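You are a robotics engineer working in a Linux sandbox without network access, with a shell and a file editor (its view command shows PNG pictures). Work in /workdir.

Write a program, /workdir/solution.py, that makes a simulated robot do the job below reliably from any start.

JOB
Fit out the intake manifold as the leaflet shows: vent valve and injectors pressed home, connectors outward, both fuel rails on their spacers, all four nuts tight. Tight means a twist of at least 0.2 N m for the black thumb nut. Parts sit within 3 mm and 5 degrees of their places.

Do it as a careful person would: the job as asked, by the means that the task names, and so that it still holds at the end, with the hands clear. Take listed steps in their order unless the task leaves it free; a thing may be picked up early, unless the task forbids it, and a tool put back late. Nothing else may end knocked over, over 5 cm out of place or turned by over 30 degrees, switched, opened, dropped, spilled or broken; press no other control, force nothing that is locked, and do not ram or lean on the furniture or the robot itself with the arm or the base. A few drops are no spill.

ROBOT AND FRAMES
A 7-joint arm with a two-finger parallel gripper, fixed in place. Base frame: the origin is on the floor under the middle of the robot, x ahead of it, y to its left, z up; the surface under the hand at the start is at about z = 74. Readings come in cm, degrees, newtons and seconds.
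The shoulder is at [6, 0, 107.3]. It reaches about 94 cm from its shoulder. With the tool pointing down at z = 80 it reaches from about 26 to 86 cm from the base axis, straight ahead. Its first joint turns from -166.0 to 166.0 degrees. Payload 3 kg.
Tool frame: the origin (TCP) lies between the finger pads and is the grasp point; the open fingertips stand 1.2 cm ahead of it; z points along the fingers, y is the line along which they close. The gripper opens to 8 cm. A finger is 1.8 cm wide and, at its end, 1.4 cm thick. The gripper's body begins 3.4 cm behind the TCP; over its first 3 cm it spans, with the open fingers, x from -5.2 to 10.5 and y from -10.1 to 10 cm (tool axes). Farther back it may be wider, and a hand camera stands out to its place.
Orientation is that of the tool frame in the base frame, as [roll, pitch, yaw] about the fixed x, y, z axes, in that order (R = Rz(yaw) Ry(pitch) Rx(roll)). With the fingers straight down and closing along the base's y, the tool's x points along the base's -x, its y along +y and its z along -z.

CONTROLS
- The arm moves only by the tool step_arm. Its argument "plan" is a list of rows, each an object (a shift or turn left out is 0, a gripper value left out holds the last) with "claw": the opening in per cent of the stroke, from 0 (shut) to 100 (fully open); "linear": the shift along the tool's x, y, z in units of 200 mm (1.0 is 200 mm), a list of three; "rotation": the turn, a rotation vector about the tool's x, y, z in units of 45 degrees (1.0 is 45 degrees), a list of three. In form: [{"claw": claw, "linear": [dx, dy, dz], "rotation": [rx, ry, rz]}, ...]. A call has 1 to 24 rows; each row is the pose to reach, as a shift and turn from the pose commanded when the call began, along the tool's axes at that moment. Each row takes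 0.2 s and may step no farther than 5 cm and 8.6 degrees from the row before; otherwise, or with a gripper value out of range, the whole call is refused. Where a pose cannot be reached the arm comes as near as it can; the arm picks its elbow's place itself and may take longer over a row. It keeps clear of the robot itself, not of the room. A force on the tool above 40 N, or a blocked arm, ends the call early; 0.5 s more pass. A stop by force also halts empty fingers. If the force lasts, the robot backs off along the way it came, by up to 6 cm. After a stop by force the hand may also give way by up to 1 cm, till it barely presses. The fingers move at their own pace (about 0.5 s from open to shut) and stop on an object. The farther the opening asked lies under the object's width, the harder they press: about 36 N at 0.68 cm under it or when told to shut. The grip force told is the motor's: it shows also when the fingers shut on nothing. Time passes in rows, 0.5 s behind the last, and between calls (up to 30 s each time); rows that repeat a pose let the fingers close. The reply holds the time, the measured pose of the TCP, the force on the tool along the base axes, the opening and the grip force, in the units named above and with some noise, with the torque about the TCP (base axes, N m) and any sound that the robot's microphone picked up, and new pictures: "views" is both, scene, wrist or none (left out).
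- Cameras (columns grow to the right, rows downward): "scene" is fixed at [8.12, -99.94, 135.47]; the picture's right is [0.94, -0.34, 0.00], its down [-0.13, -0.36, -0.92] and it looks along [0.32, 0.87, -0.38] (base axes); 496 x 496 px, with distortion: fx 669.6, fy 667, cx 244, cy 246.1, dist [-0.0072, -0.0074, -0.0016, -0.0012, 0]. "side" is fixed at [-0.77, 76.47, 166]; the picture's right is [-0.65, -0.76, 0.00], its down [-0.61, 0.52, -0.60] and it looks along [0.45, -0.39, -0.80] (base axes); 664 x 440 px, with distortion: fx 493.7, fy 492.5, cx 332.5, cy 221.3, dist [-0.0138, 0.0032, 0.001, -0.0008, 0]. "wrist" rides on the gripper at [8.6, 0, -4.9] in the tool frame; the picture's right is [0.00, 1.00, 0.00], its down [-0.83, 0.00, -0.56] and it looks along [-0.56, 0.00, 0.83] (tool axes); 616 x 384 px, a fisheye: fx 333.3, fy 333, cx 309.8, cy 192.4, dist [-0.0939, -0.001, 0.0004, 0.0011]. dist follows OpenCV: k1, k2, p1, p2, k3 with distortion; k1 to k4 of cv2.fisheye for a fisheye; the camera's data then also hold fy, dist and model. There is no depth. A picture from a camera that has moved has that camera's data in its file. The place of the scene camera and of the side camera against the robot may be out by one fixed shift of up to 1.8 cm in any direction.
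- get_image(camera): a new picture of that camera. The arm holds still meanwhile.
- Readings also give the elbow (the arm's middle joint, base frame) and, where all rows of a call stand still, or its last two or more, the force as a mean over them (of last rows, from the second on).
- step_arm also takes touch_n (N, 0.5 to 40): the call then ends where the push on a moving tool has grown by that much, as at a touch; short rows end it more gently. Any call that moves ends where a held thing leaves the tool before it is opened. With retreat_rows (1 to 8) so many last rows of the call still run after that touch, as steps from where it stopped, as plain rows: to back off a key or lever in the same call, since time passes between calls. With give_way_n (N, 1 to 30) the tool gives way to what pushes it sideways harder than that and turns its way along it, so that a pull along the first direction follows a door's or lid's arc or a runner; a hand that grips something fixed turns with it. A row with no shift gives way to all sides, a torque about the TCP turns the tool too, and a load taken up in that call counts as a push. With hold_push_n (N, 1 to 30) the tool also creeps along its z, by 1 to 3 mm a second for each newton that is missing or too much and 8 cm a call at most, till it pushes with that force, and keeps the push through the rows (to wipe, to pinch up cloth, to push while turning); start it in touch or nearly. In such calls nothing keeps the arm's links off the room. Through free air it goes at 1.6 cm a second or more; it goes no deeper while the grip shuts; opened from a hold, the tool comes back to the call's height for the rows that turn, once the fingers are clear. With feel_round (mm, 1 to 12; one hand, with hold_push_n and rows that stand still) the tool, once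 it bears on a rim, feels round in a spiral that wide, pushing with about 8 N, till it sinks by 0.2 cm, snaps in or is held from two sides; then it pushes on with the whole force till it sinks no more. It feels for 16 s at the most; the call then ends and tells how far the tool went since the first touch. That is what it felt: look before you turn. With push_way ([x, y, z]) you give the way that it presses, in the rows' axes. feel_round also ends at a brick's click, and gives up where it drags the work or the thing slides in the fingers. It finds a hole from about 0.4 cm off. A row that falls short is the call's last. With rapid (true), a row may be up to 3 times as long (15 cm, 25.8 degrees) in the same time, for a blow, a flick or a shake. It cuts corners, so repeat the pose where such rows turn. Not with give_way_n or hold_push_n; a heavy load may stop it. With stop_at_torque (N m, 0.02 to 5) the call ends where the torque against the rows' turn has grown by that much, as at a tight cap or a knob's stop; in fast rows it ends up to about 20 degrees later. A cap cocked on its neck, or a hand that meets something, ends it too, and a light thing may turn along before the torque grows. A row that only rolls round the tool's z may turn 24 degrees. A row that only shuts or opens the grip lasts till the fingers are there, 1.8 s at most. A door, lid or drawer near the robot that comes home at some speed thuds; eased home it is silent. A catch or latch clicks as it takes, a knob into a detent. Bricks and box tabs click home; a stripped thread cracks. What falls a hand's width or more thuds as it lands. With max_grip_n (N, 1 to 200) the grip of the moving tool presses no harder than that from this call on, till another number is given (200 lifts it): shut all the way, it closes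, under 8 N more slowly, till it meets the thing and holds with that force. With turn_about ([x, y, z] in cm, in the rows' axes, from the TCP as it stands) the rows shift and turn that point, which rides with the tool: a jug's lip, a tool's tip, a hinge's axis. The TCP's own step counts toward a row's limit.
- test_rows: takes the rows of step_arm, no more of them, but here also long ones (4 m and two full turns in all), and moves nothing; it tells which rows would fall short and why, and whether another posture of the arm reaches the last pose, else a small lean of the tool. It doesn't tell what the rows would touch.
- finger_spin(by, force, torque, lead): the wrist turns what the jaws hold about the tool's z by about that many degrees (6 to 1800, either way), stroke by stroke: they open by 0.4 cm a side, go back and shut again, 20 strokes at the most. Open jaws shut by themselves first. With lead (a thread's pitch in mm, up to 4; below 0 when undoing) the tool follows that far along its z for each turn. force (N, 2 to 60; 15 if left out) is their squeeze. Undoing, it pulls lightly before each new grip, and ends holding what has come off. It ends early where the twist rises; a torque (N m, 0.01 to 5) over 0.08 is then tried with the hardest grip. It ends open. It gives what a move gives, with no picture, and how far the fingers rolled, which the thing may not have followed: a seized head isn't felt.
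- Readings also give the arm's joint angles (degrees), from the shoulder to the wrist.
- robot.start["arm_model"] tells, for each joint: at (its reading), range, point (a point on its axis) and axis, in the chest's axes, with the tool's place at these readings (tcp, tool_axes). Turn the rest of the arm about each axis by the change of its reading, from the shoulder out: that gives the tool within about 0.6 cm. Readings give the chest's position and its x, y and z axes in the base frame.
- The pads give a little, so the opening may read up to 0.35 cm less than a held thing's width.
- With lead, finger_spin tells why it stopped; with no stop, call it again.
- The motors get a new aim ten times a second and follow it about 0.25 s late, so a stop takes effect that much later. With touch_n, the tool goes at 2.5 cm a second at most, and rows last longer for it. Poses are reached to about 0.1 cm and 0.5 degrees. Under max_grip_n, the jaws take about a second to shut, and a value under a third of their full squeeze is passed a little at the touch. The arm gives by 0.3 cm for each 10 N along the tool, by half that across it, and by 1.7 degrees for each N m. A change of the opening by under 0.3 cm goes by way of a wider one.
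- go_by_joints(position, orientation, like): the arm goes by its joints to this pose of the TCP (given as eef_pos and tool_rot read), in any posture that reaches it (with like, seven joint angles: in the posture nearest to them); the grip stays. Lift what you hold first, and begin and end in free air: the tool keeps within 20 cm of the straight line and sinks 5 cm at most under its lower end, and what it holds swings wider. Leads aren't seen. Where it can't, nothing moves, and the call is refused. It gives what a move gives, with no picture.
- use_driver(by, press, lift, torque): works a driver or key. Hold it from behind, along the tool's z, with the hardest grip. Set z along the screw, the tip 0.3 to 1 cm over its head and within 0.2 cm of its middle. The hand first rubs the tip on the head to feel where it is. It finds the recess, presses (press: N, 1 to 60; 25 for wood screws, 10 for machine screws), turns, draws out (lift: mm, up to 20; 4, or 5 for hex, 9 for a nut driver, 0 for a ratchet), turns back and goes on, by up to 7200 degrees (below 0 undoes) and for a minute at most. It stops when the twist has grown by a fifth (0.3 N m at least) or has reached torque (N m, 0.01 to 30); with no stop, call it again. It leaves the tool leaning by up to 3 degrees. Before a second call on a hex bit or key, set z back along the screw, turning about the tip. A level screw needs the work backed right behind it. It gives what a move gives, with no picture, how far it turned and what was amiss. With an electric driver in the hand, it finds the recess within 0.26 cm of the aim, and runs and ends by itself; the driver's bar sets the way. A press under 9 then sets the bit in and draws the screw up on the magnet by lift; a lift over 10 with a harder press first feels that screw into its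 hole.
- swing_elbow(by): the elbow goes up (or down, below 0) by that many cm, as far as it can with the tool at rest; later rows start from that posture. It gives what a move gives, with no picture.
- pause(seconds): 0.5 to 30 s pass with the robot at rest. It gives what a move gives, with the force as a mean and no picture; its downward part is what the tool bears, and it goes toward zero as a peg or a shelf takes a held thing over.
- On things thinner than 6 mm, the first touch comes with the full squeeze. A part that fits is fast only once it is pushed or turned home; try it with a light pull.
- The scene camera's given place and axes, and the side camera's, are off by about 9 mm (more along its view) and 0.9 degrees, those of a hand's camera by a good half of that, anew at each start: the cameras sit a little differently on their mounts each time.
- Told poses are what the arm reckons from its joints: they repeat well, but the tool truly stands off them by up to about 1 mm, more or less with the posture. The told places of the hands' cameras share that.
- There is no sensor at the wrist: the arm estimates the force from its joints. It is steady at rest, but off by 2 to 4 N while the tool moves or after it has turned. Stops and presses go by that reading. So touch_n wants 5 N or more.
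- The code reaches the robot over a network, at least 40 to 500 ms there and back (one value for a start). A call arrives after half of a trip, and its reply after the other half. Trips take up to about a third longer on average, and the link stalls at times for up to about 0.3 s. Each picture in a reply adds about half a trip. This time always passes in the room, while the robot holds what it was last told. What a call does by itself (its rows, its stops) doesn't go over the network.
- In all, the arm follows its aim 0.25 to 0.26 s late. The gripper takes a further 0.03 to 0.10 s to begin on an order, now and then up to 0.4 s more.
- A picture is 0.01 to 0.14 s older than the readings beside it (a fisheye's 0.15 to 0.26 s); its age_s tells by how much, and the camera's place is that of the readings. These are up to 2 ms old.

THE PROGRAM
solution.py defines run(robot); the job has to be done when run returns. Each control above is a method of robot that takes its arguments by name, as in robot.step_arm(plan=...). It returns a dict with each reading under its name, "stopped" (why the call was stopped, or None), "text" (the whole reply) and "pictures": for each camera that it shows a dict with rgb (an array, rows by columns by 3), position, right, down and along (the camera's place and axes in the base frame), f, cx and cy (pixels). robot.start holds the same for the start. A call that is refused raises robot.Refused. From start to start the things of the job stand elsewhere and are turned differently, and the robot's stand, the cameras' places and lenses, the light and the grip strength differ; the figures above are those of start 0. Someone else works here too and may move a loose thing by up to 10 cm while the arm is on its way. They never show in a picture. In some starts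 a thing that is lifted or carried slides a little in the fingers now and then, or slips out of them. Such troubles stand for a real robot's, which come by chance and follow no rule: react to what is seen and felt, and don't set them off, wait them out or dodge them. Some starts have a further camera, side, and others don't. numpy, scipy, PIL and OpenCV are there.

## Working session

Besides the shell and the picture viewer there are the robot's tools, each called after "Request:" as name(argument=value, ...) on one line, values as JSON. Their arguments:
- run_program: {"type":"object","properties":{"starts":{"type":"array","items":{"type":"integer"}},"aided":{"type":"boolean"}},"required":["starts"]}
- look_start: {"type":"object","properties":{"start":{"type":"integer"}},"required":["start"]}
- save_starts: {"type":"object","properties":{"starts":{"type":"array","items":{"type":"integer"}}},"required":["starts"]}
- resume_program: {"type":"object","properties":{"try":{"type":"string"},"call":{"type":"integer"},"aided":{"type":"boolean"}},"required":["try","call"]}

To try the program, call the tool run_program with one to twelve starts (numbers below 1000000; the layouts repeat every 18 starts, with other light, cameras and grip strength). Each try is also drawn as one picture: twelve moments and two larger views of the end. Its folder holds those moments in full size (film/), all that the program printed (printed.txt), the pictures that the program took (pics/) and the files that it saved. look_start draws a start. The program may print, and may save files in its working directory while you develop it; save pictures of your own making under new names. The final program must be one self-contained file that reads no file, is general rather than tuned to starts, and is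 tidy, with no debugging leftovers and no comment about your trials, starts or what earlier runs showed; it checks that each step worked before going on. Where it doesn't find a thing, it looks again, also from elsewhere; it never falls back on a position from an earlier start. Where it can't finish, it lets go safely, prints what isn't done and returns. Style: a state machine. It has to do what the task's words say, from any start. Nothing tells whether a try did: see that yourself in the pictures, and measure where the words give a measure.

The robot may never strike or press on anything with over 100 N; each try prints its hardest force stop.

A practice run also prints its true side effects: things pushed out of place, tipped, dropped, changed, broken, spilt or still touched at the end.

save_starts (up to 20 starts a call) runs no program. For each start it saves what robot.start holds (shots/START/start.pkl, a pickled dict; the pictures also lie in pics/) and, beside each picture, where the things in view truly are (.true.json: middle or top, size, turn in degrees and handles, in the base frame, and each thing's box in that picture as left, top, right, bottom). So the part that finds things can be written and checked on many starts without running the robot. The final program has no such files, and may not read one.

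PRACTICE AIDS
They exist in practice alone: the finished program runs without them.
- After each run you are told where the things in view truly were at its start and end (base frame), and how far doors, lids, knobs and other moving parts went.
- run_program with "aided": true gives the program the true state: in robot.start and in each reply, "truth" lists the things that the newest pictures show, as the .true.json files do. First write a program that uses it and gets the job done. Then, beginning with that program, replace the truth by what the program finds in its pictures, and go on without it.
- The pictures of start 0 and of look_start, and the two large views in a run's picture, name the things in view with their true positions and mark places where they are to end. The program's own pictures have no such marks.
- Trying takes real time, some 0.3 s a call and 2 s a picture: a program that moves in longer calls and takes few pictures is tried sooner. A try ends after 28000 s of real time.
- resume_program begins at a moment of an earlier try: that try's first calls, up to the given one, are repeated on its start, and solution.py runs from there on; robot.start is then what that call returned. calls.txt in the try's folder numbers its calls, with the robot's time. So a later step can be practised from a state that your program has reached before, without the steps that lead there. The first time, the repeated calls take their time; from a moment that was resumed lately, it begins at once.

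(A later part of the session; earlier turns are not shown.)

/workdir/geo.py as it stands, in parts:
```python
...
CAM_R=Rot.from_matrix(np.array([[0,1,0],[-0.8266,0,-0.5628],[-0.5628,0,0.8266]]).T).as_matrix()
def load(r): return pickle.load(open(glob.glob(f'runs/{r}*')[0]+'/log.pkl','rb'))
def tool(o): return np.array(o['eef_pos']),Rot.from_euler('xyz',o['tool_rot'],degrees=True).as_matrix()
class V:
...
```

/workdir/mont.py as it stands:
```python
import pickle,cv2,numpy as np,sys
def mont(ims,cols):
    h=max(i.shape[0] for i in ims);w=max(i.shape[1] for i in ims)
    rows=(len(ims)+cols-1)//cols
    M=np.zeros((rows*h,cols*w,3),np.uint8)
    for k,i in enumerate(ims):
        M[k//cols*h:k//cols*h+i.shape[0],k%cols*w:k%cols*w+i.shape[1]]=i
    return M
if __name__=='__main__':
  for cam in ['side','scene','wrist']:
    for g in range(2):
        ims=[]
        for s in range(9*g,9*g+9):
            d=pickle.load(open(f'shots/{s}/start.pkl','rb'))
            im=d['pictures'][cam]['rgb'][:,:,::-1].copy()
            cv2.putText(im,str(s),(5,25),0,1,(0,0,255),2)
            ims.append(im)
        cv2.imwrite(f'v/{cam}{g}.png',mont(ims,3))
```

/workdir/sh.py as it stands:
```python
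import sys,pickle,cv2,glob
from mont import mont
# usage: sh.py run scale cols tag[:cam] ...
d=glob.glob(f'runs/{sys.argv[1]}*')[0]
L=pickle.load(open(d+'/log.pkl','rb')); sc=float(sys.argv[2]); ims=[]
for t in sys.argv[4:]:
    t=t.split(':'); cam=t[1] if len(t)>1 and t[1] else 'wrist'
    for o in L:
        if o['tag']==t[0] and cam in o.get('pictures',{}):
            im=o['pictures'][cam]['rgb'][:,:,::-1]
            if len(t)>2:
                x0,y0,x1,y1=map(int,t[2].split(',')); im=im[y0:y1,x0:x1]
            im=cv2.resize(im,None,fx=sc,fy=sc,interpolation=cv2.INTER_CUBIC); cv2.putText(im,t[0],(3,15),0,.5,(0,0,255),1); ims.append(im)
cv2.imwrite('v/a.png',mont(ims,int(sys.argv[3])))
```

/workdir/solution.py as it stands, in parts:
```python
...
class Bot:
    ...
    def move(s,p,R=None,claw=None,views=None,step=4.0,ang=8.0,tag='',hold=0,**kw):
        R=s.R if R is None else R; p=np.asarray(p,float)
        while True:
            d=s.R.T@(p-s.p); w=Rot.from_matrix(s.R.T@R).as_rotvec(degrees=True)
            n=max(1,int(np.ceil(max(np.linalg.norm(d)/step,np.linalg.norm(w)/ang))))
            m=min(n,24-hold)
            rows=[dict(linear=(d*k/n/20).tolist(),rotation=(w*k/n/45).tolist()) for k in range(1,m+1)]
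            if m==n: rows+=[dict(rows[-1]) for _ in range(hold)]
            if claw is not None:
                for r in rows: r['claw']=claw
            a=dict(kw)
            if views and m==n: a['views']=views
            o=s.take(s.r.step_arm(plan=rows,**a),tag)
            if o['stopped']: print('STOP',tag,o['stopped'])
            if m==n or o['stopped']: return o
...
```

Request:
run_program(starts=[0], aided=true)

```text
start 0: the program ran to its end; ended at 42 s after 27 calls; force stops 0; side effects: im injector is still touched; picture: runs/003_start0/film.png
truly, at the start (base frame, cm): rail spacer middle [53.7, 1.7, 75.5], turned 69.0 degrees; rail spacer middle [65.6, -3.4, 75.5], turned -90.0 degrees; rail spacer middle [32.5, -15.7, 75.5], turned -60.0 degrees; rail spacer middle [61.0, -0.4, 75.5], turned -83.0 degrees; fuel rail middle [72.8, 47.8, 75.2], turned -88.0 degrees; fuel rail middle [73.2, 0.5, 75.2], turned -92.0 degrees; fuel injector middle [33.2, 40.2, 74.9], turned -81.0 degrees; fuel injector middle [34.0, 56.7, 74.9], turned 0.0 degrees; fuel injector middle [35.3, 45.8, 74.9], turned 102.0 degrees; fuel injector middle [56.9, 69.8, 74.9], turned -165.0 degrees; fuel injector middle [33.5, 28.7, 74.9], turned 109.0 degrees; fuel injector middle [64.2, 50.1, 74.9], turned 67.0 degrees; fuel injector middle [46.8, 69.3, 74.9], turned 120.0 degrees; fuel injector middle [69.5, 23.9, 74.9], turned 46.0 degrees; black thumb nut middle [55.4, -6.2, 75.6], turned 177.0 degrees; black thumb nut middle [58.8, -25.4, 74.8], turned 117.0 degrees
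truly, at the end (base frame, cm): rail spacer middle [53.7, 1.7, 75.5], turned 69.0 degrees; rail spacer middle [58.8, 12.9, 84.5], turned -70.0 degrees; rail spacer middle [32.5, -15.7, 75.5], turned -60.0 degrees; rail spacer middle [61.0, -0.4, 75.5], turned -83.0 degrees; fuel rail middle [72.8, 47.8, 75.2], turned -88.0 degrees; fuel rail middle [73.2, 0.5, 75.2], turned -92.0 degrees; fuel injector middle [33.2, 40.2, 74.9], turned -81.0 degrees; fuel injector middle [34.1, 56.7, 76.5], turned 0.0 degrees; fuel injector middle [35.3, 45.8, 74.9], turned 102.0 degrees; fuel injector middle [56.9, 69.8, 74.9], turned -165.0 degrees; fuel injector middle [33.5, 28.7, 74.9], turned 109.0 degrees; fuel injector middle [64.2, 50.1, 74.9], turned 67.0 degrees; fuel injector middle [46.8, 69.3, 74.9], turned 120.0 degrees; fuel injector middle [69.5, 23.9, 74.9], turned 46.0 degrees; black thumb nut middle [55.4, -6.2, 75.6], turned 177.0 degrees; black thumb nut middle [58.8, -25.4, 74.8], turned 117.0 degrees
the tool changed by as much as was asked; the commanded pose now lies on the row's line, as far along as the tool got
 t 21.6 p [58.79, 12.95, 91.05] [-180.0, 0.1, 179.9] F [1.5, -0.2, 0.5] gap 1.51 36.3 stopped in row 1: the force on the tool changed by as much as was asked; the commanded pose now lies on the row's line, as far along as the tool got {'stopped in row 1': "the force on the tool changed by as much as was asked; the commanded pose now lies on the row's line, as far along as the tool got"}
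time_s: 21.6
eef_pos: [58.79, 12.95, 91.05]
tool_rot: [-180.0, 0.1, 179.9]
wrist_force: [1.5, -0.2, 0.5]
torque: [0.09, 0.14, 0.0]
finger_gap: 1.51
grip_force: 36.3
joint angles: [9.8, 12.5, 4.0, 128.4, -1.4, 39.0, 14.9]
elbow: [20.62, 3.08, 136.4]
joints allow a turn about the tool's z of: [110.0, -230.0]
chest position: [0.01, 0.0, 107.32]
chest axes: [[1.0, 0.0, 0.0], [0.0, 1.0, 0.0], [0.0, 0.0, 1.0]]
stopped in row 1: the force on the tool changed by as much as was asked; the commanded pose now lies on the row's line, as far along as the tool got
   truth [58.6, 12.8, 89.8] -91.0 0 [88.3, 91.3]
rel t 22.7 p [58.69, 13.01, 91.07] [-180.0, 0.1, 179.9] F [1.2, 0.0, 0.1] gap 3.23 0.0  {'mean force': [1.28, -0.27, 0.18]}
   truth [58.8, 12.9, 84.5] -70.0 0 [83.0, 86.0]
tool z [ 4.96477859e-18  5.00000000e-01 -8.66025404e-01]
tool [[ 0.    1.    0.  ]
 [ 0.87 -0.    0.5 ]
 [ 0.5   0.   -0.87]]
gbj2 t 27.6 p [33.85, 56.16, 95.32] [179.9, -30.0, 90.1] F [2.8, 1.6, -3.3] gap 3.23 0.0  {}
   q [100.9, 19.2, -37.3, 123.0, 62.5, 25.1, 103.6]
 t 31.9 p [33.89, 56.04, 75.62] [-179.8, -30.0, 89.7] F [-1.6, -0.1, 0.6] gap 4.62 0.0  {}
inj15 t 33.6 p [33.89, 56.05, 75.67] [-179.8, -30.0, 89.7] F [-1.2, 0.3, 0.1] gap 3.52 12.5  {'mean force': [-1.19, 0.33, 0.19]}
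   truth [34.1, 56.7, 74.9] -1.0 90 [73.7, 76.0]
 t 35.0 p [33.89, 56.13, 81.31] [-179.7, -29.9, 89.6] F [-1.1, 0.1, -0.7] gap 3.52 12.9  {}
   truth [34.1, 56.8, 80.5] -2.0 90 [79.4, 81.7]
inj200 t 37.0 p [33.9, 56.15, 81.29] [-179.7, -30.0, 89.6] F [-2.1, -0.1, -0.3] gap 3.49 34.3  {'mean force': [-1.97, -0.09, -0.03]}
   truth [34.1, 56.8, 80.5] -1.0 90 [79.4, 81.6]
inj3 t 40.0 p [33.97, 56.05, 77.29] [179.7, -30.0, 90.4] F [-1.6, 0.2, 0.5] gap 3.57 3.9  {'mean force': [-1.96, 0.25, 0.42]}
   truth [34.1, 56.7, 76.5] 0.0 90 [75.4, 77.7]
inj1 t 42.0 p [33.97, 56.06, 77.28] [179.7, -30.0, 90.4] F [-1.8, -0.1, 0.3] gap 3.57 3.8  {'mean force': [-1.73, -0.19, 0.13]}
   truth [34.1, 56.7, 76.5] 0.0 90 [75.4, 77.7]
```

```bash
cd /workdir; cat runs/003*/printed.txt | head -60;  python3 sh.py 003 2 4 $(for t in shut open40 sp_open sp12 sp_over sp_in sp_done inj_at inj15 inj_up inj200 inj1; do echo $t::190,140,430,384; done)
```

```text
gbj1 t 2.0 p [62.0, -3.41, 94.99] [-179.9, -0.3, -179.8] F [-0.1, 0.5, -0.4] gap 8.0 0.2  {}
   q [-1.5, 11.1, -2.0, 123.3, 0.4, 45.8, -4.0]
pause t 3.3 p [61.99, -3.42, 95.0] [180.0, 0.0, -179.8] F [0.4, 0.9, -0.2] gap 8.0 0.2  {'mean force': [0.54, 0.59, 0.03]}
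pause t 4.5 p [61.99, -3.42, 95.0] [180.0, 0.0, -179.8] F [0.9, 0.8, -0.1] gap 8.0 0.1  {'mean force': [0.69, 0.88, -0.31]}
pause t 5.8 p [61.99, -3.42, 95.0] [180.0, 0.0, -179.8] F [1.0, 1.0, -0.2] gap 8.0 0.0  {'mean force': [1.04, 0.92, -0.21]}
['stopped', 'text', 'taken', 'truth', 'pictures'] [53.41 -3.43 99.79] [ 0.563   0.0013 -0.8264] None
['stopped', 'text', 'taken', 'truth', 'pictures'] [53.41 -3.43 99.79] [ 0.563   0.0013 -0.8264] None
shut t 8.0 p [61.99, -3.42, 95.0] [180.0, 0.0, -179.8] F [1.1, 0.9, 0.0] gap 0.0 27.8  {'mean force': [1.09, 0.95, 0.05]}
open40 t 9.3 p [61.99, -3.42, 95.0] [180.0, 0.0, -179.8] F [0.9, 1.2, -0.3] gap 3.19 0.1  {'mean force': [0.98, 1.12, -0.19]}
 t 12.1 p [65.89, -3.32, 76.84] [-179.9, 0.0, -179.8] F [0.4, 0.8, 0.2] gap 3.19 0.1  {}
sp12 t 14.4 p [65.88, -3.33, 76.81] [180.0, 0.0, -179.9] F [0.9, -0.4, 0.6] gap 1.57 10.9  {'mean force': [0.91, -0.26, 0.5]}
   truth [65.6, -3.5, 75.5] -90.0 0 [74.0, 77.0]
sp200 t 16.1 p [65.88, -3.33, 76.81] [180.0, 0.0, -179.9] F [1.1, -0.3, 0.3] gap 1.51 36.0  {'mean force': [0.89, -0.33, 0.37]}
   truth [65.6, -3.5, 75.5] -90.0 0 [74.0, 77.0]
   truth [65.5, -3.5, 92.7] -90.0 0 [91.2, 94.2]
 t 20.1 p [58.69, 12.97, 91.39] [-180.0, 0.1, 179.9] F [-0.9, 1.4, -1.0] gap 1.51 36.1  {'mean force': [-0.65, 2.02, -0.75]}
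   truth [58.5, 12.8, 90.1] -91.0 0 [88.6, 91.6]
STOP sp_in stopped in row 1: the force on the tool changed by as much as was asked; the commanded pose now lies on the row's line, as far along as the tool got
 t 21.6 p [58.79, 12.95, 91.05] [-180.0, 0.1, 179.9] F [1.5, -0.2, 0.5] gap 1.51 36.3 stopped in row 1: the force on the tool changed by as much as was asked; the commanded pose now lies on the row's line, as far along as the tool got {'stopped in row 1': "the force on the tool changed by as much as was asked; the commanded pose now lies on the row's line, as far along as the tool got"}
time_s: 21.6
eef_pos: [58.79, 12.95, 91.05]
tool_rot: [-180.0, 0.1, 179.9]
wrist_force: [1.5, -0.2, 0.5]
torque: [0.09, 0.14, 0.0]
finger_gap: 1.51
grip_force: 36.3
joint angles: [9.8, 12.5, 4.0, 128.4, -1.4, 39.0, 14.9]
elbow: [20.62, 3.08, 136.4]
joints allow a turn about the tool's z of: [110.0, -230.0]
chest position: [0.01, 0.0, 107.32]
chest axes: [[1.0, 0.0, 0.0], [0.0, 1.0, 0.0], [0.0, 0.0, 1.0]]
stopped in row 1: the force on the tool changed by as much as was asked; the commanded pose now lies on the row's line, as far along as the tool got
   truth [58.6, 12.8, 89.8] -91.0 0 [88.3, 91.3]
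rel t 22.7 p [58.69, 13.01, 91.07] [-180.0, 0.1, 179.9] F [1.2, 0.0, 0.1] gap 3.23 0.0  {'mean force': [1.28, -0.27, 0.18]}
   truth [58.8, 12.9, 84.5] -70.0 0 [83.0, 86.0]
tool z [ 4.96477859e-18  5.00000000e-01 -8.66025404e-01]
tool [[ 0.    1.    0.  ]
 [ 0.87 -0.    0.5 ]
 [ 0.5   0.   -0.87]]
gbj2 t 27.6 p [33.85, 56.16, 95.32] [179.9, -30.0, 90.1] F [2.8, 1.6, -3.3] gap 3.23 0.0  {}
   q [100.9, 19.2, -37.3, 123.0, 62.5, 25.1, 103.6]
 t 31.9 p [33.89, 56.04, 75.62] [-179.8, -30.0, 89.7] F [-1.6, -0.1, 0.6] gap 4.62 0.0  {}
inj15 t 33.6 p [33.89, 56.05, 75.67] [-179.8, -30.0, 89.7] F [-1.2, 0.3, 0.1] gap 3.52 12.5  {'mean force': [-1.19, 0.33, 0.19]}
   truth [34.1, 56.7, 74.9] -1.0 90 [73.7, 76.0]
 t 35.0 p [33.89, 56.13, 81.31] [-179.7, -29.9, 89.6] F [-1.1, 0.1, -0.7] gap 3.52 12.9  {}
   truth [34.1, 56.8, 80.5] -2.0 90 [79.4, 81.7]
inj200 t 37.0 p [33.9, 56.15, 81.29] [-179.7, -30.0, 89.6] F [-2.1, -0.1, -0.3] gap 3.49 34.3  {'mean force': [-1.97, -0.09, -0.03]}
   truth [34.1, 56.8, 80.5] -1.0 90 [79.4, 81.6]
inj3 t 40.0 p [33.97, 56.05, 77.29] [179.7, -30.0, 90.4] F [-1.6, 0.2, 0.5] gap 3.57 3.9  {'mean force': [-1.96, 0.25, 0.42]}
   truth [34.1, 56.7, 76.5] 0.0 90 [75.4, 77.7]
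inj1 t 42.0 p [33.97, 56.06, 77.28] [179.7, -30.0, 90.4] F [-1.8, -0.1, 0.3] gap 3.57 3.8  {'mean force': [-1.73, -0.19, 0.13]}
   truth [34.1, 56.7, 76.5] 0.0 90 [75.4, 77.7]
```

View /workdir/v/a.png

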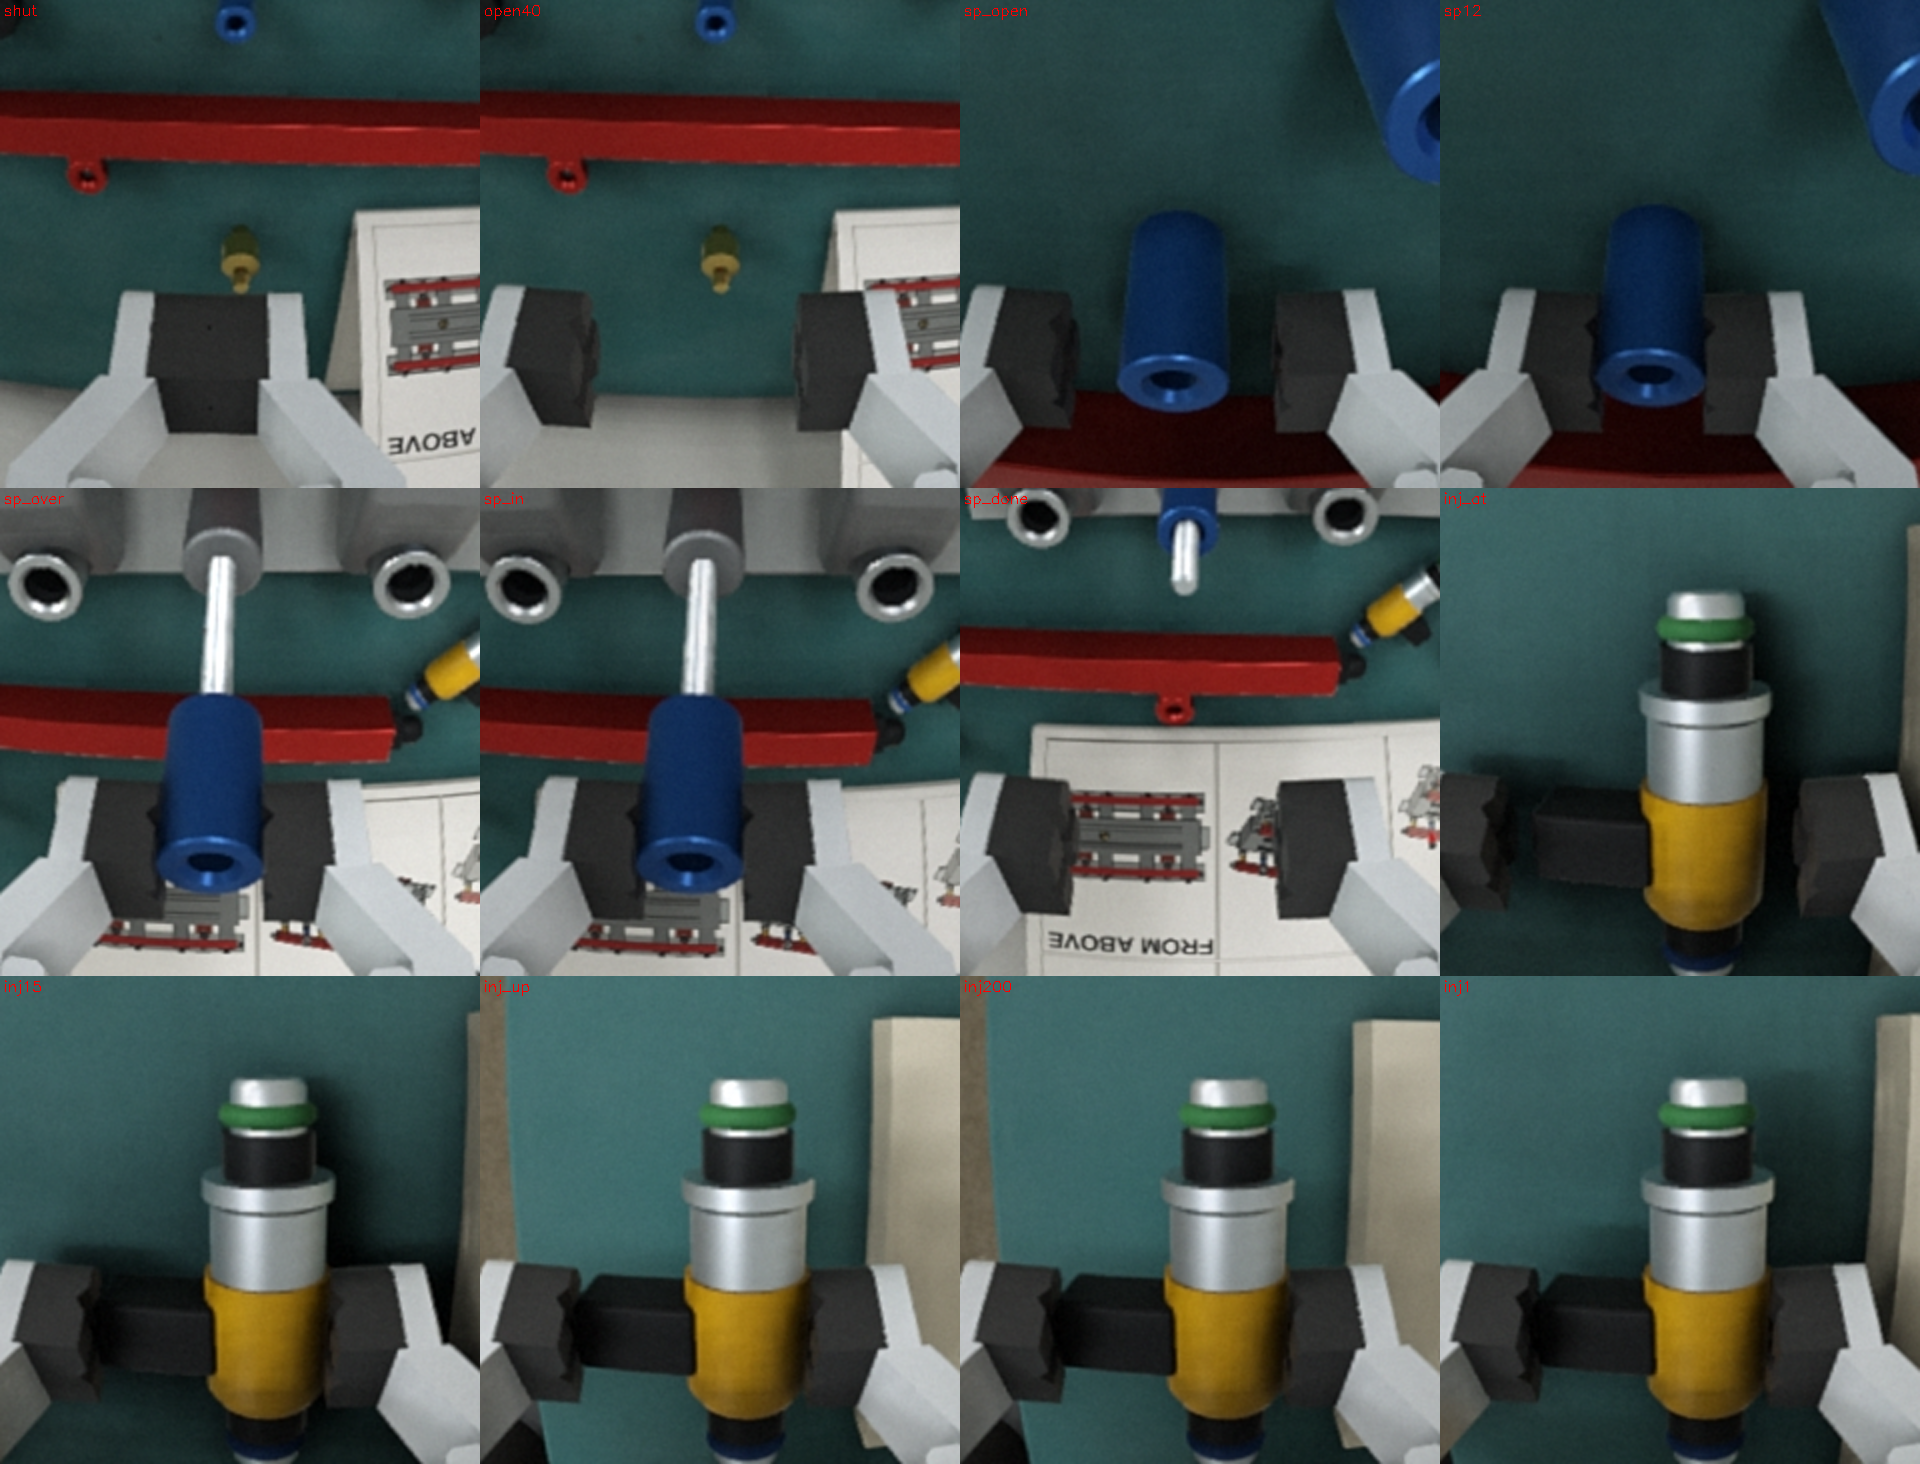

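```bash
cd /workdir; mkdir -p src; cat > src/a_geom.py <<'E'
"""Fits out the intake manifold: vent valve, injectors, spacers, fuel rails, thumb nuts.

Lengths are in cm and forces in newtons. A state machine (see Job) takes one part at a
time through finding, picking, righting, fitting and checking, by the wrist camera.
"""
import itertools

import cv2
import numpy as np
from scipy.ndimage import maximum_filter
from scipy.optimize import least_squares
from scipy.spatial.transform import Rotation

# --------------------------------------------------------------------------- geometry

EX, EY, UP = np.eye(3)


def norm(v):
    return np.linalg.norm(v, axis=-1)


def unit(v):
    v = np.asarray(v, float)
    return v / (norm(v)[..., None] + 1e-12)


def turn(axis, degrees):
    return Rotation.from_rotvec(unit(axis) * degrees, degrees=True).as_matrix()


def rotvec(R):
    """Rotation vector, in degrees."""
    return Rotation.from_matrix(R).as_rotvec(degrees=True)


def angle(a, b):
    return np.degrees(np.arccos(np.clip(np.sum(unit(a) * unit(b), -1), -1, 1)))


def swing(a, b):
    """The shortest turn that takes direction a to direction b."""
    axis = np.cross(a, b)
    return turn(axis if norm(axis) > 1e-9 else np.cross(a, [0.6, 0.7, 0.4]), angle(a, b))


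def heading(v):
    return np.degrees(np.arctan2(v[..., 1], v[..., 0]))


def wrap(degrees):
    return (degrees + 180) % 360 - 180


def level(v):
    return np.asarray(v, float) * [1, 1, 0]


def circle(n):
    a = np.arange(n) * 2 * np.pi / n
    return np.c_[np.cos(a), np.sin(a), np.zeros(n)]


def hand_down(yaw):
    """Fingers straight down, the camera looking toward the heading yaw."""
    return turn(UP, yaw) @ np.diag([-1.0, 1.0, -1.0])


class Pose:
    """A frame: its origin p and its axes, the columns of R."""

    def __init__(self, p=(0, 0, 0), R=np.eye(3)):
        self.p, self.R = np.array(p, float), np.array(R, float)

    def __matmul__(self, other):
        return Pose(self.p + self.R @ other.p, self.R @ other.R)

    def __call__(self, points):
        return np.asarray(points, float) @ self.R.T + self.p

    def local(self, points):
        return (np.asarray(points, float) - self.p) @ self.R

    def inverse(self):
        return Pose(-self.p @ self.R, self.R.T)

    def shifted(self, by):
        return Pose(self.p + by, self.R)

    def turned(self, R, about):
        return Pose(about + R @ (self.p - about), R @ self.R)

    def toward(self, other, share):
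        step = Rotation.from_rotvec(rotvec(self.R.T @ other.R) * share, degrees=True)
        return Pose(self.p + share * (other.p - self.p), self.R @ step.as_matrix())

    def apart(self, other):
        """Distance and angle to another pose."""
        return norm(other.p - self.p), norm(rotvec(self.R.T @ other.R))

    @property
    def axis(self):
        return self.R[:, 2]


# ----------------------------------------------------------------------------- camera

CAMERA = Pose([8.58, 0, -4.8], Rotation.from_matrix(
    [[0, -0.8266, -0.5628], [1, 0, 0], [0, -0.5628, 0.8266]]).as_matrix())


class View:
    """A picture of the wrist camera. mount is the camera's true pose in its told one."""

    def __init__(self, picture, gap, mount):
        self.rgb = np.ascontiguousarray(picture["rgb"]).astype(np.float32)
        axes = np.c_[picture["right"], picture["down"], picture["along"]]
        self.told = Pose(picture["position"], Rotation.from_matrix(axes).as_matrix())
        self.tool = self.told @ CAMERA.inverse()
        self.focal = np.array([picture["f"], picture.get("fy", picture["f"])])
        self.centre = np.array([picture["cx"], picture["cy"]])
        self.dist = np.array(picture["dist"], float)
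        self.gap = gap
        self.remount(mount)

    def remount(self, mount):
        self.pose = self.told @ mount
        self.mask = None

    def stretch(self, theta):
        t, k = theta * theta, self.dist
        return 1 + t * (k[0] + t * (k[1] + t * (k[2] + t * k[3])))

    def project(self, points):
        c = self.pose.local(points)
        r = np.hypot(c[..., 0], c[..., 1]) + 1e-9
        theta = np.minimum(np.arctan2(r, c[..., 2]), 1.6)
        return c[..., :2] * (theta * self.stretch(theta) / r)[..., None] * self.focal + self.centre

    def ray(self, pixels):
        xy = (np.asarray(pixels, float) - self.centre) / self.focal
        theta = r = norm(xy) + 1e-9
        for _ in range(12):
            theta = r / self.stretch(theta)
        rays = np.concatenate([xy * (np.sin(theta) / r)[..., None], np.cos(theta)[..., None]], -1)
        return rays @ self.pose.R.T

    def at_height(self, pixels, z):
        rays = self.ray(pixels)
        return self.pose.p + rays * ((z - self.pose.p[2]) / np.minimum(rays[..., 2], -1e-3))[..., None]

    def sample(self, pixels, image=None):
        """Colours at these pixels (an array of any shape); black outside the picture."""
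        image = self.rgb if image is None else image
        pixels = np.asarray(pixels, np.float32)
        flat = pixels.reshape(-1, 2)
        grid = np.resize(flat, (len(flat) // 256 + 1, 256, 2))
        got = cv2.remap(image, grid, None, cv2.INTER_LINEAR)
        return got.reshape((-1,) + image.shape[2:])[:len(flat)].reshape(pixels.shape[:-1] + image.shape[2:])


def viewpoint(target, distance, yaw, lean):
    """Tool pose whose camera faces target, leaning from the vertical toward the heading yaw."""
    R = turn(UP, yaw) @ turn(EY, -lean) @ np.array([[0.0, 1, 0], [1, 0, 0], [0, 0, -1]])
    return Pose(target - distance * R[:, 2], R) @ CAMERA.inverse()


E
cat > src/b_arm.py <<'E'
# -------------------------------------------------------------------------------- arm

class Setback(Exception):
    """A step did not work out."""


class Kinematics:
    """The arm's chain, for many postures at a time. Angles are in degrees."""

    def __init__(self, start):
        model = start["arm_model"]
        chest = Pose(start["chest position"], np.array(start["chest axes"]).T)
        self.zero = np.array(model["at"])
        self.low, self.high = np.array(model["range"], float).T
        self.low[3] = 29.0  # the elbow is at full stretch here
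        self.points = chest(model["point"])
        self.axes = unit(np.array(model["axis"]) @ chest.R.T)
        self.tool = chest @ Pose(model["tcp"], Rotation.from_matrix(np.array(model["tool_axes"]).T).as_matrix())
        self.shoulder = self.points[0]
        self.cross = np.cross(np.eye(3), self.axes[:, None])

    def forward(self, q):
        """Tool positions and axes, and each joint's point and axis."""
        a = np.radians(np.atleast_2d(q) - self.zero)[:, :, None, None]
        steps = np.eye(3) + np.sin(a) * self.cross + (1 - np.cos(a)) * (self.cross @ self.cross)
        R, t, points, axes = np.tile(np.eye(3), (len(a), 1, 1)), 0, [], []
        for j in range(7):
            points.append(R @ self.points[j] + t)
            axes.append(R @ self.axes[j])
            R = R @ steps[:, j]
            t = points[j] - R @ self.points[j]
        return R @ self.tool.p + t, R @ self.tool.R, np.stack(points, 1), np.stack(axes, 1)

    def inverse(self, poses, seeds=None):
        """Postures for these poses, and how strained each is (infinite where out of reach)."""
        p, R = np.array([o.p for o in poses]), np.array([o.R for o in poses])
        if seeds is None:
            q = np.tile([0.0, 20, 0, 115, 0, 45, 0], (len(p), 1))
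            q[:, 0] = heading(p - 20 * R[:, :, 2] - self.shoulder)
            rest = np.swapaxes(self.forward(q)[1], 1, 2) @ R
            roll = np.degrees(np.arctan2(rest[:, 1, 0] - rest[:, 0, 1], rest[:, 0, 0] + rest[:, 1, 1]))
            middle = (self.low[6] + self.high[6]) / 2
            q[:, 6] = middle + wrap(roll - middle)
        else:
            q = np.array(np.broadcast_to(seeds, (len(p), 7)), float)
        ease = np.array([1, 1, 0.3, 1, 1, 1, 1.0])
        for _ in range(30):
            at, now, points, axes = self.forward(q)
            miss = np.c_[(p - at) / 30, Rotation.from_matrix(R @ np.swapaxes(now, 1, 2)).as_rotvec()]
            if np.abs(miss).max() < 2e-4:
                break
            J = np.concatenate([np.cross(axes, at[:, None] - points) / 30, axes], 2)
            A = np.swapaxes(J, 1, 2) @ (J * ease[:, None]) + 2e-4 * np.eye(6)
            step = np.degrees(ease * (J @ np.linalg.solve(A, miss[..., None]))[..., 0])
            q += step * np.minimum(1, 20 / (np.abs(step).max(1, keepdims=True) + 1e-9))
            q[:, 3] = np.maximum(q[:, 3], self.low[3])
        room = np.minimum(q - self.low, self.high - q)
        strain = np.sum(np.maximum(0, 1 - room / 30) ** 2, 1)
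        return q, np.where((np.abs(miss).max(1) < 2e-3) & (room.min(1) > 6), strain, np.inf)


class Arm:
    """Sends the tool along poses given in the base frame, and keeps the latest readings."""

    def __init__(self, robot):
        self.robot = robot
        self.chain = Kinematics(robot.start)
        self.mount = Pose()
        self.read(robot.start)
        self.aim = self.pose

    def read(self, reply):
        self.pose = Pose(reply["eef_pos"], Rotation.from_euler("xyz", reply["tool_rot"], degrees=True).as_matrix())
        self.joints = np.array(reply["joint angles"], float)
        self.force = np.array(reply.get("mean force", reply["wrist_force"]), float)
        self.torque = np.array(reply["torque"], float)
        self.gap = reply["finger_gap"]
        self.squeeze = reply["grip_force"]
        self.stopped = reply["stopped"]
        self.text = reply["text"]
        picture = reply.get("pictures", {}).get("wrist")
        self.view = View(picture, self.gap, self.mount) if picture else None

    def call(self, control, **arguments):
        """Any control that leaves the tool at a pose of its own choosing."""
        self.read(getattr(self.robot, control)(**arguments))
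        self.aim = self.pose

    def picture(self):
        if self.view is None:
            self.view = View(self.robot.get_image(camera="wrist")["pictures"]["wrist"], self.gap, self.mount)
        return self.view

    def send(self, rows, opening=None, look=False, **options):
        """One row for each pose. Tells whether all rows ran."""
        while rows:
            count = len(rows) if len(rows) <= 24 else min(24, len(rows) - 3)
            batch, rows, start = rows[:count], rows[count:], self.aim
            plan = [{"linear": (start.local(o.p) / 20).round(6).tolist(),
                     "rotation": (rotvec(start.R.T @ o.R) / 45).round(6).tolist()} for o in batch]
            if opening is not None:
                plan[0]["claw"] = float(np.clip(opening / 8 * 100, 0, 100))
            self.read(self.robot.step_arm(plan=plan, views="wrist" if look and not rows else "none", **options))
            self.aim = batch[-1]
            if "hold_push_n" in options or "give_way_n" in options or self.aim.apart(self.pose)[0] > 1.5:
                self.aim = self.pose
            if self.stopped:
                self.aim = self.pose
                if "row's line" in self.stopped:
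                    line = [a.toward(b, np.clip((self.pose.p - a.p) @ (b.p - a.p) / (norm(b.p - a.p) ** 2 + 1e-9), 0, 1))
                            for a, b in zip([start] + batch, batch)]
                    self.aim = min(line, key=lambda o: norm(o.p - self.pose.p))
                return False
        return True

    def move(self, *poses, step=4.5, rest=0, **options):
        """Straight from pose to pose, by step cm a row at the most, then so many rows at rest."""
        rows, last = [], self.aim
        for pose in poses:
            distance, degrees = last.apart(pose)
            count = int(np.ceil(max(distance / step, degrees / 8.3, 1e-6)))
            rows += [last.toward(pose, (k + 1) / count) for k in range(count)]
            last = pose
        return self.send(rows + [last] * rest, **options)

    def glide(self, path, rest=0, **options):
        """Along a finely divided path, easing in and out."""
        path = [self.aim] + path
        cost = [max(d / 4.7, a / 8.2) for d, a in (a.apart(b) for a, b in zip(path, path[1:]))]
        done = np.r_[0, np.cumsum(np.array(cost) + 1e-9)]
        pace = np.r_[0.55, np.ones(max(0, int(np.ceil(done[-1] - 1.35)))), 0.6, 0.2]
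        marks = np.interp(np.cumsum(pace) / pace.sum() * done[-1], done, np.arange(len(path)))
        rows = [path[int(m)].toward(path[min(int(m) + 1, len(path) - 1)], m % 1) for m in marks[:-1]]
        return self.send(rows + [path[-1]] * (1 + rest), **options)

    def grip(self, force=200, **options):
        self.send([self.aim], opening=0, max_grip_n=force, **options)

    def open(self, opening, **options):
        self.send([self.aim], opening=opening, **options)


E
cat > ex/find.py <<'E'
BENCH_Z = 74.0
PORTS = np.array([[u, v, 6.5] for v in (-10.2, 10.2) for u in (-16.65, -5.55, 5.55, 16.65)])
VENT = np.array([6.0, 0.0, 10.5])

def overhead(view, centre, half, cell):
    s = np.arange(-round(half / cell), round(half / cell) + 1) * cell
    points = centre + s[None, :, None] * EX + s[:, None, None] * EY
    return view.sample(view.project(points)), points

def ring_response(rgb, cell):
    grey = cv2.GaussianBlur(rgb.min(2), (0, 0), 0.12 / cell)
    hole = cv2.GaussianBlur(rgb.max(2), (0, 0), 0.2 / cell)
    rim = np.sort([np.roll(grey, np.round(d[1::-1] * 0.95 / cell).astype(int), (0, 1)) for d in circle(12)], 0)[2]
    return (rim - hole) / (rim + hole + 30)

def find_manifold(view):
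    z = BENCH_Z + PORTS[0, 2]
    eye = view.pose.p
    rgb, points = overhead(view, view.at_height(view.centre, z), 60, 0.2)
    r = ring_response(rgb, 0.2)
    peaks = (r == maximum_filter(r, 9)) & (r > 0.1)
    spots = points[peaks][np.argsort(-r[peaks])[:45]]
    spots = (spots[:, 0] - eye[0]) + 1j * (spots[:, 1] - eye[1])
    model = PORTS[:, 0] + 1j * PORTS[:, 1]
    best = (0, None)
    for a, b in itertools.permutations(spots, 2):
        for i, j in ((0, 6), (1, 7), (2, 4), (3, 5), (0, 3)):
            k = (b - a) / (model[j] - model[i])
            if abs(abs(k) - 1) < 0.12:
                gaps = np.abs((a + k * (model - model[i]))[:, None] - spots)
                score = np.sum(np.maximum(0, 1 - (gaps.min(1) / 1.0) ** 2))
                if score > best[0]:
                    best = (score, gaps.min(1) < 1.0, gaps.argmin(1))
    if best[0] < 4.6:
        return None
    _, seen, which = best
    k, c = np.linalg.lstsq(np.c_[model[seen], np.ones(seen.sum())], spots[which[seen]], rcond=None)[0]
    origin = eye + np.array([c.real, c.imag, z - eye[2]]) / abs(k) - PORTS[0, 2] * UP
    poses = [Pose(origin, turn(UP, np.degrees(np.angle(k)) + half)) for half in (0, 180)]
    sc=[ring_response(overhead(view, o(VENT), 2.0, 0.1)[0], 0.1)[12:-12, 12:-12].max() for o in poses]
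    print('manifold',round(best[0],1),origin.round(1),np.round(sc,2),file=LOG)
    return poses[int(np.argmax(sc))]
E
cat > ex/dev.py <<'E'
import pickle, time as _time, sys as _sys
LOG=open('log.txt','w',buffering=1)
class Rec:
    def __init__(s,robot):
        s.r=robot; s.start=robot.start; s.Refused=robot.Refused; s.f=open('log.pkl','wb'); s.n=0; s.tag=''; s.t0=_time.time(); s.last=robot.start; s.truth=robot.start.get('truth')
        pickle.dump(dict(robot.start,tag='start',n=0),s.f)
    def __getattr__(s,name):
        fn=getattr(s.r,name)
        def call(**a):
            t=_time.time(); o=fn(**a); s.n+=1
            if o.get('truth'): s.truth=o['truth']
            if 'eef_pos' in o: s.last=o
            d=dict(o,tag=s.tag,n=s.n,call=name,args=a)
            for k in ('eef_pos','tool_rot','finger_gap','joint angles'): d.setdefault(k,s.last[k])
            pickle.dump(d,s.f); s.f.flush()
            x={k:v for k,v in a.items() if k not in('plan','views','position','orientation','like')}
            if 'eef_pos' in o:
                print('  #%d %s%s%s %s t=%.0f/%.0f(%.1f) p=%s F=%s gap=%.2f/%.0f %s'%(s.n,'' if name=='step_arm' else name,len(a.get('plan',[])) or '','P' if o.get('pictures') else '',x or '',o['time_s'],_time.time()-s.t0,_time.time()-t,o['eef_pos'],o['wrist_force'],o['finger_gap'],o['grip_force'],(o['stopped'] or '')[:70]),
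                 {k:v for k,v in o.items() if k not in KN and not k.startswith('stopped')} or '',file=LOG)
            else: print('  #%d %s %s'%(s.n,name,o['text'][:200] if name!='get_image' else ''),file=LOG)
            return o
        return call
KN=['stopped', 'text', 'time_s', 'eef_pos', 'tool_rot', 'wrist_force', 'torque', 'finger_gap', 'grip_force', 'joint angles', 'elbow', "joints allow a turn about the tool's z of", 'chest position', 'chest axes', 'truth', 'pictures', 'tag','mean force']
def jpath(arm,goal):
    q,st=arm.chain.inverse([goal])
    if not np.isfinite(st[0]): print('unreachable',goal.p,q,file=LOG); return None
    p,R,_,_=arm.chain.forward(np.linspace(arm.joints,q[0],30)[1:-1])
    z=np.linspace(arm.aim.p[2],goal.p[2],30)[1:-1]; p[:,2]=np.maximum(p[:,2],z)
    arm.want=q[0]
    return [Pose(a,b) for a,b in zip(p,R)]+[goal]
def go(arm,goal,**kw):
    path=jpath(arm,goal)
    if path:
        arm.glide(path,**kw); print('    q',arm.joints,arm.want.round(0),np.round(goal.apart(arm.pose),2),file=LOG)
    return path
E
cat > ex/e3.py <<'E'
def run(robot):
    robot=Rec(robot); arm=Arm(robot); sh=arm.chain.shoulder
    h0=heading(arm.pose.p-sh)
    for az in sorted([0,40,-40],key=lambda a:abs(a-h0)):
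        t=level(sh)+turn(UP,az)@EX*50+BENCH_Z*UP
        robot.tag='scan'; go(arm,viewpoint(t,50,az,15),look=True,rest=1)
        M=find_manifold(arm.view)
        if M: break
    else: return
    c=M([0,0,6.5]); az=heading(c-sh); fw=heading(M.R[:,1])
    if M.R[:,1]@(c-sh)<0: print('FLIPPED',file=LOG); M=M@Pose(R=turn(UP,180)); fw=heading(M.R[:,1])
    for i,(yaw,lean,d) in enumerate([(az-80,25,34),(fw,0,34),(az+85,25,34),(az+165,15,36),(fw,45,32)]):
        robot.tag='cal%d'%i; go(arm,viewpoint(c,d,yaw,lean),look=True,rest=1)
    for i,(u,v) in enumerate([(-12,-12),(-35,-5),(-28,22),(0,20),(28,22),(38,-5),(14,-12)]):
        t=M([u,v,0]); r=norm(level(t-sh))
        for lean in (8,15,25,35,45):
            robot.tag='sur%d'%i
            if go(arm,viewpoint(t,38,heading(t-sh),lean),look=True,rest=1): break
    robot.tag='shut'; arm.grip(look=True)
E
cat src/a_geom.py src/b_arm.py ex/find.py ex/dev.py ex/e3.py > solution.py
mkdir -p tmp; cd tmp; cat > t1.py <<'E'
import sys; sys.path.insert(0,'..')
import solution as S,pickle,time,numpy as np
S.LOG=sys.stdout
for s in range(18):
    d=pickle.load(open(f'../shots/{s}/start.pkl','rb'))
    v=S.View(d['pictures']['wrist'],8,S.Pose()); t=time.time(); M=S.find_manifold(v)
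    k=S.Kinematics(d); q,st=k.inverse([S.Pose([60,10,80],S.hand_down(y)) for y in (0,90,180,-90)])
    print(s,M and S.heading(M.R[:,1]).round(1),round(time.time()-t,2), (v.tool.p-d['eef_pos']).round(2),(k.forward(d['joint angles'])[0][0]-d['eef_pos']).round(2))
print(q.round(0),st)
E
python3 t1.py
```

```text
manifold 7.7 [50.4 23.7 73.6] [0.4  0.04]
0 0.3 0.17 [-0.02 -0.01  0.02] [0.03 0.03 0.07]
manifold 6.9 [39.6 38.4 74.4] [-0.01  0.41]
1 45.0 0.09 [-0.04 -0.02 -0.01] [ 0.01  0.01 -0.01]
manifold 4.6 [57.9 28.1 73.1] [-0.03 -0.06]
2 45.3 0.11 [-0.05 -0.01 -0.02] [ 0.05 -0.01 -0.02]
manifold 7.9 [ 24.7 -47.1  72.4] [-0.    0.52]
3 -44.9 0.11 [-0.05  0.02 -0.02] [-0.04  0.02 -0.04]
manifold 7.9 [47.1 31.2 74.2] [0.03 0.48]
4 44.5 0.11 [-0.03 -0.02 -0.02] [ 0.01 -0.06  0.01]
manifold 6.7 [51.2 27.4 72. ] [-0.03  0.36]
5 45.3 0.11 [ 0.25 -0.04 -0.4 ] [-0.05 -0.02 -0.01]
manifold 7.8 [41.2 13.9 72.8] [0.01 0.38]
6 -0.4 0.11 [-0.04  0.01 -0.04] [ 0.07 -0.01 -0.01]
manifold 6.9 [32.7 45.5 73.4] [-0.01  0.48]
7 44.8 0.11 [-0.01 -0.03  0.  ] [-0.06  0.03  0.02]
manifold 6.0 [54.2 17.7 72.5] [0.45 0.04]
8 44.3 0.11 [-0.05  0.02 -0.02] [ 0.04 -0.04 -0.02]
manifold 7.4 [47.3 31.3 73.5] [ 0.56 -0.01]
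9 45.3 0.11 [-0.01  0.01  0.01] [-0.02  0.03 -0.03]
manifold 8.0 [ 55.3 -20.4  73.7] [0.05 0.56]
10 -0.1 0.11 [-0.01 -0.01  0.02] [-0.04  0.01 -0.08]
manifold 5.9 [ 51.7 -18.7  74.7] [0.44 0.02]
11 -44.7 0.1 [-0.    0.   -0.01] [-0.04  0.   -0.05]
manifold 7.8 [39.6 31.5 74.7] [-0.02  0.2 ]
12 45.1 0.1 [-0.03  0.03 -0.01] [ 0.02 -0.02 -0.02]
manifold 7.9 [50.6 -5.5 73.4] [0.09 0.51]
13 0.5 0.1 [-0.02  0.04 -0.  ] [-0.03 -0.   -0.02]
manifold 6.8 [58.4 13.4 73.7] [ 0.51 -0.  ]
14 -135.3 0.1 [-0.01 -0.    0.  ] [-0.02 -0.07 -0.02]
manifold 5.0 [50.6 -9.9 73.5] [-0.02  0.05]
15 -0.1 0.11 [ 0.01 -0.02  0.01] [-0.04 -0.02 -0.06]
manifold 7.6 [58.6 20.6 73. ] [0.6  0.04]
16 45.3 0.11 [-0.03  0.01  0.02] [-0.   -0.04  0.  ]
manifold 7.9 [50.5  3.8 73.4] [ 0.53 -0.01]
17 0.0 0.1 [ 0.01 -0.01 -0.03] [ 0.01 -0.04  0.01]
[[  11.   27.    0.  127.    0.   26.   10.]
 [  11.   27.    0.  127.    0.   26.  -79.]
 [  11.   27.    0.  127.    0.   26. -169.]
 [  11.   27.    0.  127.    0.   26.  101.]] [0.         0.         0.         0.14698932]
```

```bash
cd /workdir; python3 - <<'E'
from geo import *
for s in range(18):
    d=pickle.load(open(f'shots/{s}/start.pkl','rb')); v=V(d); p,R=tool(d); P=v.pic
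    print(s,R.T@(v.p0-p),Rot.from_matrix(CAM_R.T@R.T@v.R0).as_rotvec(degrees=True),P['f'],P['fy'],P['cx'],P['cy'],P['dist'],P['age_s'])
E
```

```text
0 [ 8.6  -0.02 -4.82] [-0.     0.034 -0.018] 333.3 333.0 309.8 192.4 [-0.094 -0.001  0.     0.001] 0.18
1 [ 8.617 -0.028 -4.8  ] [0.072 0.075 0.007] 333.3 333.0 309.8 192.4 [-0.094 -0.001  0.     0.001] 0.165
2 [ 8.62  0.   -4.8 ] [ 0.105 -0.069  0.032] 333.3 333.0 309.8 192.4 [-0.094 -0.001  0.     0.001] 0.214
3 [ 8.628  0.04  -4.775] [-0.014 -0.108  0.024] 333.3 333.0 309.8 192.4 [-0.094 -0.001  0.     0.001] 0.183
4 [ 8.612  0.    -4.775] [-0.007 -0.056  0.121] 333.3 333.0 309.8 192.4 [-0.094 -0.001  0.     0.001] 0.23
5 [ 8.32 -0.04 -4.41] [ 0.07   0.021 -0.007] 333.3 333.0 309.8 192.4 [-0.094 -0.001  0.     0.001] 0.25
6 [ 8.61  0.01 -4.78] [ 0.116 -0.029 -0.069] 333.3 333.0 309.8 192.4 [-0.094 -0.001  0.     0.001] 0.244
7 [ 8.59 -0.02 -4.8 ] [-0.016 -0.027  0.017] 333.3 333.0 309.8 192.4 [-0.094 -0.001  0.     0.001] 0.181
8 [ 8.62   0.012 -4.8  ] [0.111 0.045 0.027] 333.3 333.0 309.8 192.4 [-0.094 -0.001  0.     0.001] 0.179
9 [ 8.59  -0.005 -4.81 ] [ 0.029  0.017 -0.129] 333.3 333.0 309.8 192.4 [-0.094 -0.001  0.     0.001] 0.19
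10 [ 8.59 -0.01 -4.82] [ 0.005 -0.01  -0.006] 333.3 333.0 309.8 192.4 [-0.094 -0.001  0.     0.001] 0.193
11 [ 8.58  -0.005 -4.79 ] [ 0.013  0.018 -0.081] 333.3 333.0 309.8 192.4 [-0.094 -0.001  0.     0.001] 0.182
12 [ 8.61   0.028 -4.79 ] [-0.008  0.06   0.144] 333.3 333.0 309.8 192.4 [-0.094 -0.001  0.     0.001] 0.243
13 [ 8.597  0.03  -4.8  ] [ 0.03   0.047 -0.022] 333.3 333.0 309.8 192.4 [-0.094 -0.001  0.     0.001] 0.21
14 [ 8.588  0.01  -4.805] [ 0.011 -0.049  0.053] 333.3 333.0 309.8 192.4 [-0.094 -0.001  0.     0.001] 0.205
15 [ 8.57 -0.03 -4.82] [ 0.037  0.028 -0.099] 333.3 333.0 309.8 192.4 [-0.094 -0.001  0.     0.001] 0.191
16 [ 8.61   0.012 -4.82 ] [0.008 0.032 0.028] 333.3 333.0 309.8 192.4 [-0.094 -0.001  0.     0.001] 0.196
17 [ 8.568 -0.022 -4.765] [-0.009  0.026 -0.07 ] 333.3 333.0 309.8 192.4 [-0.094 -0.001  0.     0.001] 0.228
```

Request:
save_starts(starts=[23,41,18,19,20,21,22,24,25,26,27,28,29,30,31,32,33,34,35,59])

```text
shots/23: start.pkl, pics/000_scene.true.json, pics/000_wrist.true.json, pics/000_side.true.json
shots/41: start.pkl, pics/000_scene.true.json, pics/000_wrist.true.json, pics/000_side.true.json
shots/18: start.pkl, pics/000_scene.true.json, pics/000_wrist.true.json, pics/000_side.true.json
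shots/19: start.pkl, pics/000_scene.true.json, pics/000_wrist.true.json, pics/000_side.true.json
shots/20: start.pkl, pics/000_scene.true.json, pics/000_wrist.true.json, pics/000_side.true.json
shots/21: start.pkl, pics/000_scene.true.json, pics/000_wrist.true.json, pics/000_side.true.json
shots/22: start.pkl, pics/000_scene.true.json, pics/000_wrist.true.json, pics/000_side.true.json
shots/24: start.pkl, pics/000_scene.true.json, pics/000_wrist.true.json, pics/000_side.true.json
shots/25: start.pkl, pics/000_scene.true.json, pics/000_wrist.true.json, pics/000_side.true.json
shots/26: start.pkl, pics/000_scene.true.json, pics/000_wrist.true.json, pics/000_side.true.json
shots/27: start.pkl, pics/000_scene.true.json, pics/000_wrist.true.json, pics/000_side.true.json
shots/28: start.pkl, pics/000_scene.true.json, pics/000_wrist.true.json, pics/000_side.true.json
shots/29: start.pkl, pics/000_scene.true.json, pics/000_wrist.true.json, pics/000_side.true.json
shots/30: start.pkl, pics/000_scene.true.json, pics/000_wrist.true.json, pics/000_side.true.json
shots/31: start.pkl, pics/000_scene.true.json, pics/000_wrist.true.json, pics/000_side.true.json
shots/32: start.pkl, pics/000_scene.true.json, pics/000_wrist.true.json, pics/000_side.true.json
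shots/33: start.pkl, pics/000_scene.true.json, pics/000_wrist.true.json, pics/000_side.true.json
shots/34: start.pkl, pics/000_scene.true.json, pics/000_wrist.true.json, pics/000_side.true.json
shots/35: start.pkl, pics/000_scene.true.json, pics/000_wrist.true.json, pics/000_side.true.json
shots/59: start.pkl, pics/000_scene.true.json, pics/000_wrist.true.json, pics/000_side.true.json
```

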